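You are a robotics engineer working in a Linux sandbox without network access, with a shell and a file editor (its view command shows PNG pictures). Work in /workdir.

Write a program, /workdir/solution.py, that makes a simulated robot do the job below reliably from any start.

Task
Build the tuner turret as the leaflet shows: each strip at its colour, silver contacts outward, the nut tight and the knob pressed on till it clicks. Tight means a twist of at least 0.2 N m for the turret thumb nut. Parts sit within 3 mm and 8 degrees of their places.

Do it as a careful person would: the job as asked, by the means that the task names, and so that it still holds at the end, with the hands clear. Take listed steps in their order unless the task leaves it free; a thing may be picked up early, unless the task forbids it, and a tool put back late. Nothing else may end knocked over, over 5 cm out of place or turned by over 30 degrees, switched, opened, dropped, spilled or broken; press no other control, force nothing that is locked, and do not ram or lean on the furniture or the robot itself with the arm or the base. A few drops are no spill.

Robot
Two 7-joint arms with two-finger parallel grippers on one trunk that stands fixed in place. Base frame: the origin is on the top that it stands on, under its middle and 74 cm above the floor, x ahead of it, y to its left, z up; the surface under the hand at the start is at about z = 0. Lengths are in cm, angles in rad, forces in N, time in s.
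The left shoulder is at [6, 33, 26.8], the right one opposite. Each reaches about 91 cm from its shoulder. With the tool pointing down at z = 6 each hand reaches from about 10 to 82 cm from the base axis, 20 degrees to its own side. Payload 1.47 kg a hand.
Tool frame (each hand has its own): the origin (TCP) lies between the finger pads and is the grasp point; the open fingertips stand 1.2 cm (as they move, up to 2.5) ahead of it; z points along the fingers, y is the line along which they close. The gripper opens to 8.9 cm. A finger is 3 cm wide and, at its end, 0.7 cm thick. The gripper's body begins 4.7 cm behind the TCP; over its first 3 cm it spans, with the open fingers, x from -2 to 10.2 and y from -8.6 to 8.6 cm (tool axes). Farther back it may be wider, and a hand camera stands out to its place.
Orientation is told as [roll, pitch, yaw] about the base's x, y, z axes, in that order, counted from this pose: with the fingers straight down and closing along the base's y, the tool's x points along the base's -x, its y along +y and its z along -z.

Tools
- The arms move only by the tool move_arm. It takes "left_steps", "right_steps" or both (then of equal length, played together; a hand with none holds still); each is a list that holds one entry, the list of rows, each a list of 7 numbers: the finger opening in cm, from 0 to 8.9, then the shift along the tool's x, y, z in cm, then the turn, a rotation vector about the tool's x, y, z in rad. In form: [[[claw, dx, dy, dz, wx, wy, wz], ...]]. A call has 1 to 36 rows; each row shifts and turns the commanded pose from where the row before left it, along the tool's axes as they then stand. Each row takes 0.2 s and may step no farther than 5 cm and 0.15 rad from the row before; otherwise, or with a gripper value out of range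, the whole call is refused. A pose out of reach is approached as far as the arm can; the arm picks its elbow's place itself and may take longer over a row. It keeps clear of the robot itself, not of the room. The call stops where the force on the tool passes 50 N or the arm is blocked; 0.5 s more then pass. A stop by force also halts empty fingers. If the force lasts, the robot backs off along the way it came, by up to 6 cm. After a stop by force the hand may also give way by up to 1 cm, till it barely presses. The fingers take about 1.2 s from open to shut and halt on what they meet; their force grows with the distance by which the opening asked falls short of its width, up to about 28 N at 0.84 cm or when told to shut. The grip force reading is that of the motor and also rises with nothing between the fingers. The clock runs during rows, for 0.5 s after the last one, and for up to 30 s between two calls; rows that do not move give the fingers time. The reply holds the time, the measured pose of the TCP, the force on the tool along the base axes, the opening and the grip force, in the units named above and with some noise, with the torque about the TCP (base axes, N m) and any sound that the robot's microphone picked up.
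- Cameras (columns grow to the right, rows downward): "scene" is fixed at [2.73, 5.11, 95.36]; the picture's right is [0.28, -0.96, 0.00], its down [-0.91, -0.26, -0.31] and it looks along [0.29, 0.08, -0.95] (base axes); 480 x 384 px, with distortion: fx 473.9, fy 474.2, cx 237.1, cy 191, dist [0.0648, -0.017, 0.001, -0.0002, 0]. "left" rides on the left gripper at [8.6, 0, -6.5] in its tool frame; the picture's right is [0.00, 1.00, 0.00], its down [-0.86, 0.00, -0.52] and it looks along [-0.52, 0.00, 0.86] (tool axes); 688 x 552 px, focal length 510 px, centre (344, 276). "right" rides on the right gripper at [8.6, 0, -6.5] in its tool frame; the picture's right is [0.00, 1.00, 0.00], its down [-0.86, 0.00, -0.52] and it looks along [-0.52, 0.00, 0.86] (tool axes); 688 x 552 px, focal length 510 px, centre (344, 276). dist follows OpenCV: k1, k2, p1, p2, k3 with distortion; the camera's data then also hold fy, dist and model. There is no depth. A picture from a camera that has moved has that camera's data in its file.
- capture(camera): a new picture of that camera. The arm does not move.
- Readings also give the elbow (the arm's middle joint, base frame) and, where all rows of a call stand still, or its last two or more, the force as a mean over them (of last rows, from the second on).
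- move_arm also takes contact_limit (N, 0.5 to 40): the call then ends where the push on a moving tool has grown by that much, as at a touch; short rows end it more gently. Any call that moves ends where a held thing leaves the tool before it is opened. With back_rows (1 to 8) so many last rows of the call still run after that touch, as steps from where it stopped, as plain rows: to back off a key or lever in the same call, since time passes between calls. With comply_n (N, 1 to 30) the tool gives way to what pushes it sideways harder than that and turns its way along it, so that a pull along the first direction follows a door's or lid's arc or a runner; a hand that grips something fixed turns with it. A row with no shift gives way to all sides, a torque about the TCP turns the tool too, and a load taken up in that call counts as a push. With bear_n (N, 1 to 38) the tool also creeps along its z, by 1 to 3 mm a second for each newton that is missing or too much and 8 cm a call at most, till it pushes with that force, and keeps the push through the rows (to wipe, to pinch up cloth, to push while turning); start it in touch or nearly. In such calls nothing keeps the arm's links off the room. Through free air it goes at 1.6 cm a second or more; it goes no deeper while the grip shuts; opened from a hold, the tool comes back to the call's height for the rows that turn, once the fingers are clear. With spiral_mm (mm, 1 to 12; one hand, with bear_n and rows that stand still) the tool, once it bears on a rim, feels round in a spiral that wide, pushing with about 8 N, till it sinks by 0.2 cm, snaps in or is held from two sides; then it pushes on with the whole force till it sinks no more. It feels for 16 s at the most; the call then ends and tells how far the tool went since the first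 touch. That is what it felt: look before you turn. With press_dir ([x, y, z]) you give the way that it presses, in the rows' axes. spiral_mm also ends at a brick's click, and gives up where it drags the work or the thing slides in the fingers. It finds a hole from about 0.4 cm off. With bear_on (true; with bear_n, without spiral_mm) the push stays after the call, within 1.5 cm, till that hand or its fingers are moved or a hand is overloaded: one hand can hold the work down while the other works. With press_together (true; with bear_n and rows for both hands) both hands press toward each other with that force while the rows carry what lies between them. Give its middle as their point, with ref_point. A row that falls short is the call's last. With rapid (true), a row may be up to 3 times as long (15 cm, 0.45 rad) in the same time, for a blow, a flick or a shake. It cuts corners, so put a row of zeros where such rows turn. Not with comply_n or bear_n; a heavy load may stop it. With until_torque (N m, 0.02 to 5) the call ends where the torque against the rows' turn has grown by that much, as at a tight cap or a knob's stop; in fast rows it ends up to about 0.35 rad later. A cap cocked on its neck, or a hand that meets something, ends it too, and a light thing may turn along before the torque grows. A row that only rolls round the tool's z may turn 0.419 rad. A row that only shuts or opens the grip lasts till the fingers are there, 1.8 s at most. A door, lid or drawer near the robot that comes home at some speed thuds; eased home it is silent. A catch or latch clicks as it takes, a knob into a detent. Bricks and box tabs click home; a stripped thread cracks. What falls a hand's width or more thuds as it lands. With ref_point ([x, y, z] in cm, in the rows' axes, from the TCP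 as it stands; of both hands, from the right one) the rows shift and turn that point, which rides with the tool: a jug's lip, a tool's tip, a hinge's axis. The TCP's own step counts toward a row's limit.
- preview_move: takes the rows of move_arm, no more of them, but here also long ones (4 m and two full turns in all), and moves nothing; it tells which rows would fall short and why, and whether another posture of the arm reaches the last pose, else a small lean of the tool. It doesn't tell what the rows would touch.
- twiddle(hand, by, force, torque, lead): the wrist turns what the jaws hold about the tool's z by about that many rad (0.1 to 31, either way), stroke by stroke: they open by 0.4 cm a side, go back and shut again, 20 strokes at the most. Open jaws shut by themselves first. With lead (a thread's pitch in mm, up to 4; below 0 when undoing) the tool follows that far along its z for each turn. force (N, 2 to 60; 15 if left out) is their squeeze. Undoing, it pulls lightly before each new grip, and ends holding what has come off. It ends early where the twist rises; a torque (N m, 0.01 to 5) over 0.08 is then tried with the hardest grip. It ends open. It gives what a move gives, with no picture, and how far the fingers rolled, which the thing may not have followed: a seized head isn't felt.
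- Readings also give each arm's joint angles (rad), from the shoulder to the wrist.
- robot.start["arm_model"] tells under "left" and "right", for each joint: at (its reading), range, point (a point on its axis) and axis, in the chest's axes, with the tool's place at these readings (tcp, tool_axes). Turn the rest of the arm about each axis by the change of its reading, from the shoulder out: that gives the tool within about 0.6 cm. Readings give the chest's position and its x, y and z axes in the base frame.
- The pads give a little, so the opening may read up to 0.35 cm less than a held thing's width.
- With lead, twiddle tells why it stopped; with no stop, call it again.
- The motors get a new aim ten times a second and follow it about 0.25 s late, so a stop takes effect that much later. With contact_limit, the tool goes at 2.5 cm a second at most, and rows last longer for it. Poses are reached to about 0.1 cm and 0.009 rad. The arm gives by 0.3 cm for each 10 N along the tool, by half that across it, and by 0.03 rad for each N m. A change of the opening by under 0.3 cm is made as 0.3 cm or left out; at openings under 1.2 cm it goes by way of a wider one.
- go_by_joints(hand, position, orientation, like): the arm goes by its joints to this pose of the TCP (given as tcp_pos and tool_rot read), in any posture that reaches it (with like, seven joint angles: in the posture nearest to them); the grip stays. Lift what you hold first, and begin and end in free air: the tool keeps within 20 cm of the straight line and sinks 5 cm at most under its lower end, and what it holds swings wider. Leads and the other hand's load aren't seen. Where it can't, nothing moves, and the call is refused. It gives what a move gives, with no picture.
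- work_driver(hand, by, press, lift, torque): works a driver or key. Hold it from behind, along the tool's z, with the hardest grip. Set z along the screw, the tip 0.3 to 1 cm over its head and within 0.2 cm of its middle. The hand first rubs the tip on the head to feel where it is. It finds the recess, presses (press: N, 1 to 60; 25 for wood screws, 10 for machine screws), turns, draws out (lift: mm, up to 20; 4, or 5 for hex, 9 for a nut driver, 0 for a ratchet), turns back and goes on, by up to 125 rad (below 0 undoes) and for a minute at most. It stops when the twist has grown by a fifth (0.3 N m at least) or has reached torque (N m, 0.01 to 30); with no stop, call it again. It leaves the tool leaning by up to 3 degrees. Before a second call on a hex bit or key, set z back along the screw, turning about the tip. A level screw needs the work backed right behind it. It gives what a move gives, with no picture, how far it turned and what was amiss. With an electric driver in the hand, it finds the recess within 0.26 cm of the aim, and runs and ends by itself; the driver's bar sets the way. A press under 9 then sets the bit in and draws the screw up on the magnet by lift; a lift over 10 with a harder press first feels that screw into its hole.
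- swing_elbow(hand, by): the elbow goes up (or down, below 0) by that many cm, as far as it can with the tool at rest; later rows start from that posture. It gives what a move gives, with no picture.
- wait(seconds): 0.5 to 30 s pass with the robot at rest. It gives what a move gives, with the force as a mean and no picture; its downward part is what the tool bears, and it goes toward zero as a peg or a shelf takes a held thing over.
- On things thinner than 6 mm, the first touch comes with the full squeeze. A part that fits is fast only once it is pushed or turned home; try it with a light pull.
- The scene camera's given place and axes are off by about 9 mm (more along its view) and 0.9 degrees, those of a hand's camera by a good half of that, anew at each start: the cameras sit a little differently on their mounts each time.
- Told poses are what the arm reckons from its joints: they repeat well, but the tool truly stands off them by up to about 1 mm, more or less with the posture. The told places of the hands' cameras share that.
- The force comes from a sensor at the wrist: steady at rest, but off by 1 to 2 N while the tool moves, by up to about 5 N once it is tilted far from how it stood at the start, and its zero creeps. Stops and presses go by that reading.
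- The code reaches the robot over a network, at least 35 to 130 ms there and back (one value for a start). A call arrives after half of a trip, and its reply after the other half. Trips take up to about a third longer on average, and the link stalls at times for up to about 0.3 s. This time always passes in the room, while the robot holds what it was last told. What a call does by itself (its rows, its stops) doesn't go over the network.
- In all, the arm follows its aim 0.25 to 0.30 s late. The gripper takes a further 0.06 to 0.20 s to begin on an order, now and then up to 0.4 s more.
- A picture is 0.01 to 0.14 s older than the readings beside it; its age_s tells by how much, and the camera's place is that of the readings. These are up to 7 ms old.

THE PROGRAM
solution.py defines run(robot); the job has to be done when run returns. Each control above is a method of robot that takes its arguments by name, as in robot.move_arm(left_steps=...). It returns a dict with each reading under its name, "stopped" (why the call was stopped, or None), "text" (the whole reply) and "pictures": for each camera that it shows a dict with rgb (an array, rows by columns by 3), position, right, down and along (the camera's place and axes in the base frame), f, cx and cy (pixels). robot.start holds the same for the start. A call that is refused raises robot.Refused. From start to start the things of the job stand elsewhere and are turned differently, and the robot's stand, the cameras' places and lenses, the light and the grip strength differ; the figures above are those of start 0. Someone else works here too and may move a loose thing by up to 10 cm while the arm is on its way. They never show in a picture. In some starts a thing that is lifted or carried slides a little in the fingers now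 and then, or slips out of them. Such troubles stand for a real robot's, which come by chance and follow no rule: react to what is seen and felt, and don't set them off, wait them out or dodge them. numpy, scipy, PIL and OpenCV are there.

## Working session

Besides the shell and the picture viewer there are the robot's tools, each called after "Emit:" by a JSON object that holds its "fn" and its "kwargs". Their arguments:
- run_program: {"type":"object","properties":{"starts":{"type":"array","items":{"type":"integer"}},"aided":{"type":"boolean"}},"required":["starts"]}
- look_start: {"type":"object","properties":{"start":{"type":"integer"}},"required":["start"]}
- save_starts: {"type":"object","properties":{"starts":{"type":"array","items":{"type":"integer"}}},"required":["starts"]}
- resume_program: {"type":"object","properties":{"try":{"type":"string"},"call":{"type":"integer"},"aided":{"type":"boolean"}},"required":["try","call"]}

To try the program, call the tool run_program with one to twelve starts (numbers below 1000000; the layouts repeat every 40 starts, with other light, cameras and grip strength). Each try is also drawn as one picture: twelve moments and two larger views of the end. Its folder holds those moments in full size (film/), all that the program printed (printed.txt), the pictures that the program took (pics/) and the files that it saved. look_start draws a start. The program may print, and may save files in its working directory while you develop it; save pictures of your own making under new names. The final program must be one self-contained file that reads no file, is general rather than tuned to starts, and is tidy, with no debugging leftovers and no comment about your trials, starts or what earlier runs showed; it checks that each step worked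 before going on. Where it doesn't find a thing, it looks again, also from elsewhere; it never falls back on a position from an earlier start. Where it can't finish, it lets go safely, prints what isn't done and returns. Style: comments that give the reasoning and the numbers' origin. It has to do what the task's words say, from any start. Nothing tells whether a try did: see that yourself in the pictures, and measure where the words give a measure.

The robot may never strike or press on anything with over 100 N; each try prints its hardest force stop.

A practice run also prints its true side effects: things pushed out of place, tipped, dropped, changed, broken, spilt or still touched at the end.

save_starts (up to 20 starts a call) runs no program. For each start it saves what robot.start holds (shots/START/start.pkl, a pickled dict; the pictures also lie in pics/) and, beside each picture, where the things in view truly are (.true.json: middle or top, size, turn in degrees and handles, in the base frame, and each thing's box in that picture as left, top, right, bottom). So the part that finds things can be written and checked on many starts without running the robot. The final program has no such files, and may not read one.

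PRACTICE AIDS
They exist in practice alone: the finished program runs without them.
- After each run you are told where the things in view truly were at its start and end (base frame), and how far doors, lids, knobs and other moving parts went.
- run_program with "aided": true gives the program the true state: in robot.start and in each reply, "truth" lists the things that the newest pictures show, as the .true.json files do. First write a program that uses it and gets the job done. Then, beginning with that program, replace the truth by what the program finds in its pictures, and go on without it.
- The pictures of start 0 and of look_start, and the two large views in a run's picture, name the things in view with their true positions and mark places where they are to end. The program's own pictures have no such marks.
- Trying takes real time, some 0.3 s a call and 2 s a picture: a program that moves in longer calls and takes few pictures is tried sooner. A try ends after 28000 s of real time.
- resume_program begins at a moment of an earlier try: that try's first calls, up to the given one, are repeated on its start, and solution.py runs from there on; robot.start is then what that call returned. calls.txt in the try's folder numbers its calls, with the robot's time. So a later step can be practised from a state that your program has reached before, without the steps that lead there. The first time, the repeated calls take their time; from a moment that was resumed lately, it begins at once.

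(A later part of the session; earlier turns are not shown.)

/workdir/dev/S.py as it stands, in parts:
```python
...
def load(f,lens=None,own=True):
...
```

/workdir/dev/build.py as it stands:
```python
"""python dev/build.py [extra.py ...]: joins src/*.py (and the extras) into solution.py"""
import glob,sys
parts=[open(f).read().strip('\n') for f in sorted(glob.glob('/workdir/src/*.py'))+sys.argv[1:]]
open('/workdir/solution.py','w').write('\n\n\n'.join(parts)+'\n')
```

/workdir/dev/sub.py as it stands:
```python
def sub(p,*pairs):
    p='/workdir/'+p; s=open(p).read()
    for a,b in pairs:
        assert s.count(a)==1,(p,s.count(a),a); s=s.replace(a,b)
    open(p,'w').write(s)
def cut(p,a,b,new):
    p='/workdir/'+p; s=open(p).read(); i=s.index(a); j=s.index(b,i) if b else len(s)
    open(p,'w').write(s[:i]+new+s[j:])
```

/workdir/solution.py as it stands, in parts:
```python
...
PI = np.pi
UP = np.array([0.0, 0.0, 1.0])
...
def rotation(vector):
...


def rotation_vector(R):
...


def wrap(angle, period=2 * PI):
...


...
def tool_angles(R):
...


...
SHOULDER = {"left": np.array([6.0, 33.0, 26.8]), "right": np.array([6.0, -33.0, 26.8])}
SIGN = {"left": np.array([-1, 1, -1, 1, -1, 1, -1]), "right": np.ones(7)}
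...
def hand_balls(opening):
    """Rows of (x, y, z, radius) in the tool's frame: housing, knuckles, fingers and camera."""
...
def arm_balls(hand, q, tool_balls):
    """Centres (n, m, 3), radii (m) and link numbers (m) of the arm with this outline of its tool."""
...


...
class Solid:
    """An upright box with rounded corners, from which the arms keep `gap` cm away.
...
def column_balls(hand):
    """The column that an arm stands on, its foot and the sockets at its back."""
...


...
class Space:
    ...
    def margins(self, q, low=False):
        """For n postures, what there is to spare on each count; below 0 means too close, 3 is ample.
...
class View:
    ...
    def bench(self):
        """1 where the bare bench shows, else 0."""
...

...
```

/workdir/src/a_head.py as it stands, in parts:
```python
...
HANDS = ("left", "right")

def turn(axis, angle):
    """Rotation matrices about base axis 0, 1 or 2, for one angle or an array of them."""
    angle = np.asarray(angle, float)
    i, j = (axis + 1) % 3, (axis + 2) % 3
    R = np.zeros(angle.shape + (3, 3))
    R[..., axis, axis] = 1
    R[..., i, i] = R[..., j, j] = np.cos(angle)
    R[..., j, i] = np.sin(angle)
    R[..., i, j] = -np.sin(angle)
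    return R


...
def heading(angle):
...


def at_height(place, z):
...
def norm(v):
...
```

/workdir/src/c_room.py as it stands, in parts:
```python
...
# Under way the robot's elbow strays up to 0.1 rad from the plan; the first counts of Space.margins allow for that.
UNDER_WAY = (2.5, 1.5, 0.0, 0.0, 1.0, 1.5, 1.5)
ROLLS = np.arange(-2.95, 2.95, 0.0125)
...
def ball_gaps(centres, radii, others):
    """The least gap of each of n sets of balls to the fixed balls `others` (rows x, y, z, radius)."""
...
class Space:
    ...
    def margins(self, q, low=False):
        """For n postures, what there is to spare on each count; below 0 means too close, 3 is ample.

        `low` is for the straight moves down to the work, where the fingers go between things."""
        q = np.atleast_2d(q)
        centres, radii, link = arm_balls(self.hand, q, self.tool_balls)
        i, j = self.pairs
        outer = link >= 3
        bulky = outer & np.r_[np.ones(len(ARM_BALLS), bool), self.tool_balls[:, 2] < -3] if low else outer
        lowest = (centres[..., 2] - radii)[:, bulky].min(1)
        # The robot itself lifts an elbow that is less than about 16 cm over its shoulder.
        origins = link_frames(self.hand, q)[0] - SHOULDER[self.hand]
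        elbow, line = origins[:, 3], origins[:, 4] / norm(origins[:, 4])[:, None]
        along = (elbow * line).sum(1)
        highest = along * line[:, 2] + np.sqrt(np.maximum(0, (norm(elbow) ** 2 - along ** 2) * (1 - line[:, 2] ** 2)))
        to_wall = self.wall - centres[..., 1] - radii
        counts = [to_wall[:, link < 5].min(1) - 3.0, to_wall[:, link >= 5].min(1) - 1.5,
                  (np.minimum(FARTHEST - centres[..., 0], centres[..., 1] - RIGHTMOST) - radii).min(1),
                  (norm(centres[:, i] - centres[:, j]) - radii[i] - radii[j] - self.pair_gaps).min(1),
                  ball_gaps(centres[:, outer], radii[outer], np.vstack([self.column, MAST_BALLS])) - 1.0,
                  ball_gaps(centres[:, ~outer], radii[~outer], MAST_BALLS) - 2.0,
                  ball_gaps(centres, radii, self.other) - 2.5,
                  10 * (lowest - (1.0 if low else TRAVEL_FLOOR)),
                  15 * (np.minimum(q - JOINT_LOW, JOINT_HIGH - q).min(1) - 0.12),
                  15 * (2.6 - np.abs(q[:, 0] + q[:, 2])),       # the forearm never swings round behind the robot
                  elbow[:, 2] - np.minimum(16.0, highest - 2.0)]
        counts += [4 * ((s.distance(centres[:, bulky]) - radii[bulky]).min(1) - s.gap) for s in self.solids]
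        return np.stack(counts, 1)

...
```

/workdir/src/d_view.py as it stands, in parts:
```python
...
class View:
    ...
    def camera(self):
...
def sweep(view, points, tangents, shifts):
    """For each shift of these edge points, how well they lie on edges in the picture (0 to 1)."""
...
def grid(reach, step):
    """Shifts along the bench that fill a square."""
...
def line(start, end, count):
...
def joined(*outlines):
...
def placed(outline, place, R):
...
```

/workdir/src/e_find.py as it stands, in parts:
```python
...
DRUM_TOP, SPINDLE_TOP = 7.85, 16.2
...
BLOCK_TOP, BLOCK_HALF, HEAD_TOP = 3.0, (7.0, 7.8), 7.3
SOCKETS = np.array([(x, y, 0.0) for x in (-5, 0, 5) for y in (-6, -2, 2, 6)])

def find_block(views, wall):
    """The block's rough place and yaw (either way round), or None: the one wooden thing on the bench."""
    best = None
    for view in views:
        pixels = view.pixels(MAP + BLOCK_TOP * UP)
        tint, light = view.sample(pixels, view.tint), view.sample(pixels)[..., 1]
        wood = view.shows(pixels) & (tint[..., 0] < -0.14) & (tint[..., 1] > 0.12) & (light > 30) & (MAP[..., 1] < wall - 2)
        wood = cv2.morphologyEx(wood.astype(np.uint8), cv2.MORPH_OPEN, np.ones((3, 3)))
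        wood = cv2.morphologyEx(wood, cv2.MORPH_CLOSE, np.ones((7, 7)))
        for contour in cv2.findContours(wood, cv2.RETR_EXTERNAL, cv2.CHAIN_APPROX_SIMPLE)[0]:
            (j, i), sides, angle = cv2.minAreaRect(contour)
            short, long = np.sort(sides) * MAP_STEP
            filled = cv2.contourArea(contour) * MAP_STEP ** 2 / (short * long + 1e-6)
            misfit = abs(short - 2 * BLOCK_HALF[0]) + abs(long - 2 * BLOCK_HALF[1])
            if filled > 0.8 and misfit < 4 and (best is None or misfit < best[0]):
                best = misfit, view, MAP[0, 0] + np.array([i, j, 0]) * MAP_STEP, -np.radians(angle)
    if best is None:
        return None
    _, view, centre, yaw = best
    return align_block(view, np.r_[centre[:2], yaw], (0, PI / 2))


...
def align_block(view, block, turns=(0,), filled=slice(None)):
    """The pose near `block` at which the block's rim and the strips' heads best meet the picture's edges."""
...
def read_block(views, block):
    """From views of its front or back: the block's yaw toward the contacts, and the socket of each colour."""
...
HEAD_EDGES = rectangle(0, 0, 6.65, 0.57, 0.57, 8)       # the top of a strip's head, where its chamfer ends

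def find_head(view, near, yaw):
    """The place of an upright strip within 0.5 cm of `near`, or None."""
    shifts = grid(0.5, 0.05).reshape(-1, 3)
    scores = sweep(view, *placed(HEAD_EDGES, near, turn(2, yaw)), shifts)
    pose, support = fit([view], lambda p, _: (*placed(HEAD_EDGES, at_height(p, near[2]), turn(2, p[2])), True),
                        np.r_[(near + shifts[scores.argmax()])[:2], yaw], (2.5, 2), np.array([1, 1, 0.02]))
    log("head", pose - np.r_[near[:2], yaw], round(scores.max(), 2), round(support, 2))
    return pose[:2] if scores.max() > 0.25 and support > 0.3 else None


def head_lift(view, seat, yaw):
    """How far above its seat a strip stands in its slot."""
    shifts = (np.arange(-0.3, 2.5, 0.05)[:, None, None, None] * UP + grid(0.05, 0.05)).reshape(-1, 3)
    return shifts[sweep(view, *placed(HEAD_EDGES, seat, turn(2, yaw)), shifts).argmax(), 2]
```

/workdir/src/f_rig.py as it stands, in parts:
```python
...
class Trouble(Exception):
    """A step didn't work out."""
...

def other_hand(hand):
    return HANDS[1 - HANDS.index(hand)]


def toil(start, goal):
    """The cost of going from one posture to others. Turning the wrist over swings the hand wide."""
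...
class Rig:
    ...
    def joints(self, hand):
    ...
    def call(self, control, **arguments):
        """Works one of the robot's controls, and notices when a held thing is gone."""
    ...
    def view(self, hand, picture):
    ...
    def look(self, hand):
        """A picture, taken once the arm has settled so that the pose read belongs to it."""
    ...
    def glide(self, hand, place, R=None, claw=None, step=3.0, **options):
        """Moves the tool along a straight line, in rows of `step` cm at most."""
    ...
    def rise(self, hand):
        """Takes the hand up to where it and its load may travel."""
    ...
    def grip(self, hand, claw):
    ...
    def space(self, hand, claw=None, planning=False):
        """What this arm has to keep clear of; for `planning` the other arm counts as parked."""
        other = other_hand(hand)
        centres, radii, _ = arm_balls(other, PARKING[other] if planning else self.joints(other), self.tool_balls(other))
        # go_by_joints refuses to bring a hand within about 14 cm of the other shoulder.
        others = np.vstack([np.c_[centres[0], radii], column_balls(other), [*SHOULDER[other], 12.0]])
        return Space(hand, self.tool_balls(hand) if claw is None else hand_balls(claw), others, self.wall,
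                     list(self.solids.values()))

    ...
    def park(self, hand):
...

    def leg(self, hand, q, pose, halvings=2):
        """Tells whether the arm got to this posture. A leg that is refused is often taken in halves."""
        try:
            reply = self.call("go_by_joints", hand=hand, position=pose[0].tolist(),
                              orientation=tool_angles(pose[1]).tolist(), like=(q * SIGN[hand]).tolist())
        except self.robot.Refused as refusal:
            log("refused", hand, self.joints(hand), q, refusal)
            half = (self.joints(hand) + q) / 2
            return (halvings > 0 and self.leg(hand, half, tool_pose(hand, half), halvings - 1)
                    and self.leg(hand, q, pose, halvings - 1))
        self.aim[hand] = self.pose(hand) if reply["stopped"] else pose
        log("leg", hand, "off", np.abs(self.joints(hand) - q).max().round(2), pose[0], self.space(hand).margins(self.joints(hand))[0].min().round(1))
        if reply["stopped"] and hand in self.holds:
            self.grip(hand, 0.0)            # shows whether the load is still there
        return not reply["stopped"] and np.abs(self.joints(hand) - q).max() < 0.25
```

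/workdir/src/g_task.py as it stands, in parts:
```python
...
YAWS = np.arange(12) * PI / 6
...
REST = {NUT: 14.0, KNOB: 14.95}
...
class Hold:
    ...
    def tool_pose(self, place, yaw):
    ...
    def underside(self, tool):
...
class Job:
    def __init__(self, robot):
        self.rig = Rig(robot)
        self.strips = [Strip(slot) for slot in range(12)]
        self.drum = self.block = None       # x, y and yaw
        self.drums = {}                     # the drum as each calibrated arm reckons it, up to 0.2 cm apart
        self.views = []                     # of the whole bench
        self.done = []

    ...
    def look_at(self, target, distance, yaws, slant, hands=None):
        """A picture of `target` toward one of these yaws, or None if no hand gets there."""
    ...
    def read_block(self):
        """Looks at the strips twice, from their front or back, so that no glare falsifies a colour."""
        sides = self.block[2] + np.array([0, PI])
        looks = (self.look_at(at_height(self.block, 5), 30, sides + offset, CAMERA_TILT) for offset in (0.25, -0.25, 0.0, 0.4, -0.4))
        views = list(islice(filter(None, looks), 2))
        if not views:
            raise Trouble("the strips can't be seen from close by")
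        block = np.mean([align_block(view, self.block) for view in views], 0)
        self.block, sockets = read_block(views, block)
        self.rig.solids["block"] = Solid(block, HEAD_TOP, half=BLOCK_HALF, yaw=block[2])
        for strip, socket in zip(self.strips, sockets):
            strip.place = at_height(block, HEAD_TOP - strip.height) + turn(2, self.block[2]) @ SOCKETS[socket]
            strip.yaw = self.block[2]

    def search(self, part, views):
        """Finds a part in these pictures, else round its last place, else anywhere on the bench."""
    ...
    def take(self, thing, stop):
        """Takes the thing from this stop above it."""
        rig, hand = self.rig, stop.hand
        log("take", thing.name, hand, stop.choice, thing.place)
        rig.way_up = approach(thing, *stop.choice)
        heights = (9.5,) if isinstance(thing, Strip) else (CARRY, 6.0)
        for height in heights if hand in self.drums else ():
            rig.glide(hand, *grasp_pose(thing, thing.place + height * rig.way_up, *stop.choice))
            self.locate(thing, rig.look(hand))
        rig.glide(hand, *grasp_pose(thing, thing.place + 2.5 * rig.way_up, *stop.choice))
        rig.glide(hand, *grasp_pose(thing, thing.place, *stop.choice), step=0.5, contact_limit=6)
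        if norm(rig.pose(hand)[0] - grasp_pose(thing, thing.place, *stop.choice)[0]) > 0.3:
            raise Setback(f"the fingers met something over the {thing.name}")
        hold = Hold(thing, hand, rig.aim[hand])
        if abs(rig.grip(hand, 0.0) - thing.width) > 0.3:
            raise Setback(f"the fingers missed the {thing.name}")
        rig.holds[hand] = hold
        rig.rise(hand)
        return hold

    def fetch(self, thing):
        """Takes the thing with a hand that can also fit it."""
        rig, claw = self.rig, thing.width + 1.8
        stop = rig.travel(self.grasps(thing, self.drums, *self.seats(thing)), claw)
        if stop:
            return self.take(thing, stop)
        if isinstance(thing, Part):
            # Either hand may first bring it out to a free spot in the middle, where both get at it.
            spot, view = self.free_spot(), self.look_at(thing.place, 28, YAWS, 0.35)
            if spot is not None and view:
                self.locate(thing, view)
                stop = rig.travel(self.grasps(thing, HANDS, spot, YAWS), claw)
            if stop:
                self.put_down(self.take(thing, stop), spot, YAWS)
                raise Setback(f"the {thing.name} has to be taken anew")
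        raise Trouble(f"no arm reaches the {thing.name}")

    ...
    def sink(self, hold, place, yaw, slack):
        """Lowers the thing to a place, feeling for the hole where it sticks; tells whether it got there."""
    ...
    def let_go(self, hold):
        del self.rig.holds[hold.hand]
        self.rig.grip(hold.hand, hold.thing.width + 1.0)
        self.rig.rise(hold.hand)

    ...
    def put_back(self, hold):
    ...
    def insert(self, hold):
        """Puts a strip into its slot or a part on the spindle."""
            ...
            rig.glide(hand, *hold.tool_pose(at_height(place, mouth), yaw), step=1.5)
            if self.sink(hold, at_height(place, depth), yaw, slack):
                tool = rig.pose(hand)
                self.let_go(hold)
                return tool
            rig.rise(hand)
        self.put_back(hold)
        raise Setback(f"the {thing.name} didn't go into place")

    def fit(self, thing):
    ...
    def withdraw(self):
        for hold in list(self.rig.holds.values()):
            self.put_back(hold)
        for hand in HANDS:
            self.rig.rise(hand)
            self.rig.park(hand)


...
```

View /workdir/viz/t.png

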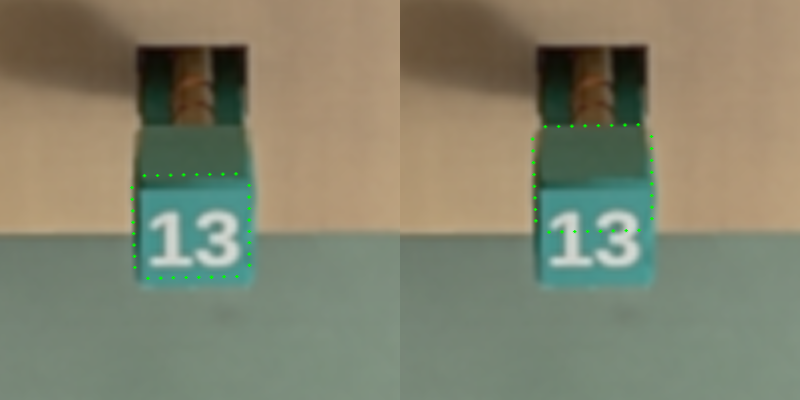

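```bash
cd /workdir && python - <<'EOF'
exec(open('dev/sub.py').read())
cut('src/e_find.py','def find_head(','def head_lift(','''def find_head(view, near, yaw):
    """The place of an upright strip within 0.4 cm of `near`, or None."""
    # The lower edge of the head's side is part of the outline, or else the top's edges may be taken to lie there.
    x = 0.6 * np.sign((view.camera()[0] - near) @ heading(yaw))
    edges, shifts = joined(HEAD_EDGES, line((x, -0.6, 5.35), (x, 0.6, 5.35), 8)), grid(0.4, 0.05).reshape(-1, 3)
    scores = sweep(view, *placed(edges, near, turn(2, yaw)), shifts) - norm(shifts) ** 2
    pose, support = fit([view], lambda p, _: (*placed(edges, at_height(p, near[2]), turn(2, p[2])), True),
                        np.r_[(near + shifts[scores.argmax()])[:2], yaw], (2.5, 2), np.array([1, 1, 0.02]))
    log("head", pose - np.r_[near[:2], yaw], round(scores.max(), 2), round(support, 2))
    return pose[:2] if scores.max() > 0.35 else None


''')
EOF
cat > /tmp/hd2.py <<'EOF'
exec(open('dev/S.py').read())
D=pickle.load(open('/tmp/heads.pkl','rb')); rng=np.random.default_rng(0); out=[]; last=[None]
def log(*a): last[0]=a
E=[];W=[]
for f,c,near,yaw,true in D:
    v=load(f); p0=find_head(v,near,yaw); s0=last[0][2:]
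    for k in range(3):
        p=find_head(v,near+np.r_[rng.normal(size=2)*0.1,0],yaw+rng.normal()*0.012)
        out.append(9 if p is None else norm(p-p0))
    E.append((norm(p0-true),*s0))
    # where there is no strip: between the sockets
    find_head(v,near+turn(2,yaw)@[2.3,1.9,0],yaw); W.append(last[0][2:])
print(np.percentile(out,[50,90,99,100]),np.percentile(E,[0,2,50,98,100],axis=0).T,np.percentile(W,[50,90,99,100],axis=0).T)
EOF
python /tmp/hd2.py
```

```text
[0.01 0.05 0.13 0.54] [[0.   0.01 0.08 0.24 0.31]
 [0.47 0.5  0.68 0.81 0.85]
 [0.   0.4  0.62 0.85 0.9 ]] [[0.21 0.29 0.39 0.46]
 [0.   0.25 0.41 0.45]]
```

```bash
cd /workdir && python - <<'EOF'
exec(open('dev/sub.py').read())
cut('src/f_rig.py','    def leg(self','','''    def leg(self, hand, q, pose, halvings=2):
        """Tells whether the arm got to this posture. A leg that is refused is often taken in halves."""
        try:
            reply = self.call("go_by_joints", hand=hand, position=pose[0].tolist(),
                              orientation=tool_angles(pose[1]).tolist(), like=(q * SIGN[hand]).tolist())
        except self.robot.Refused as refusal:
            log("refused", hand, self.joints(hand), q, refusal)
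            if not halvings:
                return abs(q[5]) > 0.5 and self.creep(hand, pose)
            half = (self.joints(hand) + q) / 2
            return self.leg(hand, half, tool_pose(hand, half), halvings - 1) and self.leg(hand, q, pose, halvings - 1)
        self.aim[hand] = self.pose(hand) if reply["stopped"] else pose
        log("leg", hand, "off", np.abs(self.joints(hand) - q).max().round(2), pose[0], self.space(hand).margins(self.joints(hand))[0].min().round(1))
        if reply["stopped"] and hand in self.holds:
            self.grip(hand, 0.0)            # shows whether the load is still there
        # With the wrist straight, joints 5 and 7 trade angles freely; so the links' places are compared.
        planned, reached = arm_balls(hand, np.array([q, self.joints(hand)]), hand_balls(0))[0]
        return not reply["stopped"] and norm(reached - planned).max() < 5

    def creep(self, hand, pose):
        """go_by_joints is shy of the robot's own shoulders, where a straight move still gets through. That
        swings the elbow aside by up to 4 cm for each of the tool's, so the wall is watched step by step."""
        for _ in range(16):
            place, R = self.aim[hand]
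            spin = rotation_vector(R.T @ pose[1])
            steps = max(norm(pose[0] - place) / 0.7, norm(spin) / 0.1)
            if steps < 0.01:
                return norm(rotation_vector(self.pose(hand)[1].T @ R)) < 0.04
            if self.space(hand).margins(self.joints(hand))[0, 0] < 2:
                break
            share = min(1.0, 1 / steps)
            log("creep", hand, self.joints(hand), place)
            if self.glide(hand, place + share * (pose[0] - place), R @ rotation(share * spin))["stopped"]:
                break
        return False
''')
sub('src/f_rig.py',('''        # go_by_joints refuses to bring a hand within about 14 cm of the other shoulder.
        others = np.vstack([np.c_[centres[0], radii], column_balls(other), [*SHOULDER[other], 12.0]])
''','''        others = np.vstack([np.c_[centres[0], radii], column_balls(other)])
'''))
sub('src/g_task.py',('''        self.block, sockets = read_block(views, block)
        self.rig.solids["block"] = Solid(block, HEAD_TOP, half=BLOCK_HALF, yaw=block[2])
        for strip, socket in zip(self.strips, sockets):
            strip.place = at_height(block, HEAD_TOP - strip.height) + turn(2, self.block[2]) @ SOCKETS[socket]
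            strip.yaw = self.block[2]
''','''        block, self.sockets = read_block(views, block)
        self.place_block(block)

    def place_block(self, block):
        self.block = block
        self.rig.solids["block"] = Solid(block, HEAD_TOP, half=BLOCK_HALF, yaw=block[2])
        for strip, socket in zip(self.strips, self.sockets):
            strip.place = at_height(block, HEAD_TOP - strip.height) + turn(2, block[2]) @ SOCKETS[socket]
            strip.yaw = block[2]

    def follow_block(self, strip):
        """Looks for the block anew, with this strip and the later ones still in it."""
        for distance, slant in ((40, 0.2), (50, 0.0)):
            view = self.look_at(at_height(self.block, 3), distance, YAWS, slant)
            block = view and find_block([view], self.rig.wall, self.sockets[strip.slot:], self.block[2])
            if block is not None:
                self.place_block(block)
                return
'''),
('''        self.drums = {} ''','''        self.sockets = None                 # the one that each strip stands in
        self.drums = {} '''),
('''            if isinstance(thing, Part):
                self.search(thing, [rig.look(rig.busy)])
        raise Trouble(reason)''','''            if isinstance(thing, Part):
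                self.search(thing, [rig.look(rig.busy)])
            else:
                self.follow_block(thing)
        raise Trouble(reason)'''),
('''            if self.sink(hold, at_height(place, depth), yaw, slack):
                tool = rig.pose(hand)
                self.let_go(hold)
                return tool
            rig.rise(hand)
''','''            try:
                home = self.sink(hold, at_height(place, depth), yaw, slack)
            except Slip as slip:
                if slip.place[2] > mouth - 1.2 - 3.5 * isinstance(thing, Strip):
                    raise
                home = True                 # once in the slot or on the spindle, it can only slide down
            if home:
                tool = rig.pose(hand)
                self.let_go(hold)
                return tool
            rig.rise(hand)
'''),
('''        del self.rig.holds[hold.hand]
        self.rig.grip''','''        self.rig.holds.pop(hold.hand, None)
        self.rig.grip'''),
('''        for hold in list(self.rig.holds.values()):
            self.put_back(hold)
''','''        """Puts down what a hand still holds, and takes the arms out of the way."""
        rig = self.rig
        for hold in list(rig.holds.values()):
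            try:
                self.put_back(hold)
            except Trouble:                 # then straight down, onto whatever is there
                place = rig.aim[hold.hand][0] - hold.underside(rig.aim[hold.hand])[2] * UP
                rig.holds.pop(hold.hand, None)
                rig.glide(hold.hand, place, step=0.5, contact_limit=4)
                self.let_go(hold)
'''),
('''            self.rig.rise(hand)
            self.rig.park(hand)''','''            rig.rise(hand)
            rig.park(hand)'''))
sub('src/e_find.py',('''def find_block(views, wall):
    """The block's rough place and yaw (either way round), or None: the one wooden thing on the bench."""''',
'''def find_block(views, wall, filled=slice(None), facing=None):
    """The block's place and yaw, or None: it is the one wooden thing on the bench. Its outline is the same
    either way round, so the yaw is the one nearest to `facing` if that is known."""'''),
('''    return align_block(view, np.r_[centre[:2], yaw], (0, PI / 2))''',
'''    if facing is None:
        return align_block(view, np.r_[centre[:2], yaw], (0, PI / 2))
    return align_block(view, np.r_[centre[:2], facing + wrap(yaw - facing, PI / 2)], filled=filled)'''),
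('''            filled = cv2.contourArea(contour)''','''            full = cv2.contourArea(contour)'''),('if filled > 0.8 and','if full > 0.8 and'))
EOF
grep -n "mouth" src/g_task.py; python dev/build.py dev/hooks.py; python -m pyflakes solution.py 2>/dev/null | head
```

```text
329:        mouth, depth, slack = (DRUM_TOP + 3.5, thing.seat + 1.7, 0.7) if isinstance(thing, Strip) else (
337:            rig.glide(hand, *hold.tool_pose(at_height(place, mouth), yaw), step=1.5)
341:                if slip.place[2] > mouth - 1.2 - 3.5 * isinstance(thing, Strip):
```

```bash
cd /workdir && python - <<'EOF'
exec(open('dev/sub.py').read())
sub('src/g_task.py',('''        mouth, depth, slack = (DRUM_TOP + 3.5, thing.seat + 1.7, 0.7) if isinstance(thing, Strip) else (
            SPINDLE_TOP + 0.6, REST.get(thing, thing.seat), 0.7)
''','''        rim, gap, depth = (DRUM_TOP, 3.5, thing.seat + 1.7) if isinstance(thing, Strip) else (
            SPINDLE_TOP, 0.6, REST.get(thing, thing.seat))
'''),('at_height(place, mouth)','at_height(place, rim + gap)'),('yaw, slack)\n            except','yaw, 0.7)\n            except'),
('slip.place[2] > mouth - 1.2 - 3.5 * isinstance(thing, Strip)','slip.place[2] > rim - 0.8'))
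sub('src/f_rig.py',('''def other_hand(hand):
    return HANDS[1 - HANDS.index(hand)]


''',''))
sub('src/a_head.py',('''def turn(axis''','''def other_hand(hand):
    return HANDS[1 - HANDS.index(hand)]


def turn(axis'''))
sub('src/c_room.py',('UNDER_WAY = (2.5, 1.5, 0.0, 0.0, 1.0, 1.5, 1.5)','UNDER_WAY = (2.5, 1.5, 0.0, 0.0, 1.0, 1.5, 1.5, 4.5)'),
('''                  10 * (lowest''','''                  # go_by_joints keeps a hand about 14 cm from the other shoulder; the last bit can be crept.
                  ball_gaps(centres, radii, np.r_[SHOULDER[other_hand(self.hand)], 10.5][None]),
                  10 * (lowest'''))
EOF
python dev/build.py dev/hooks.py
```

```text
(no output)
```

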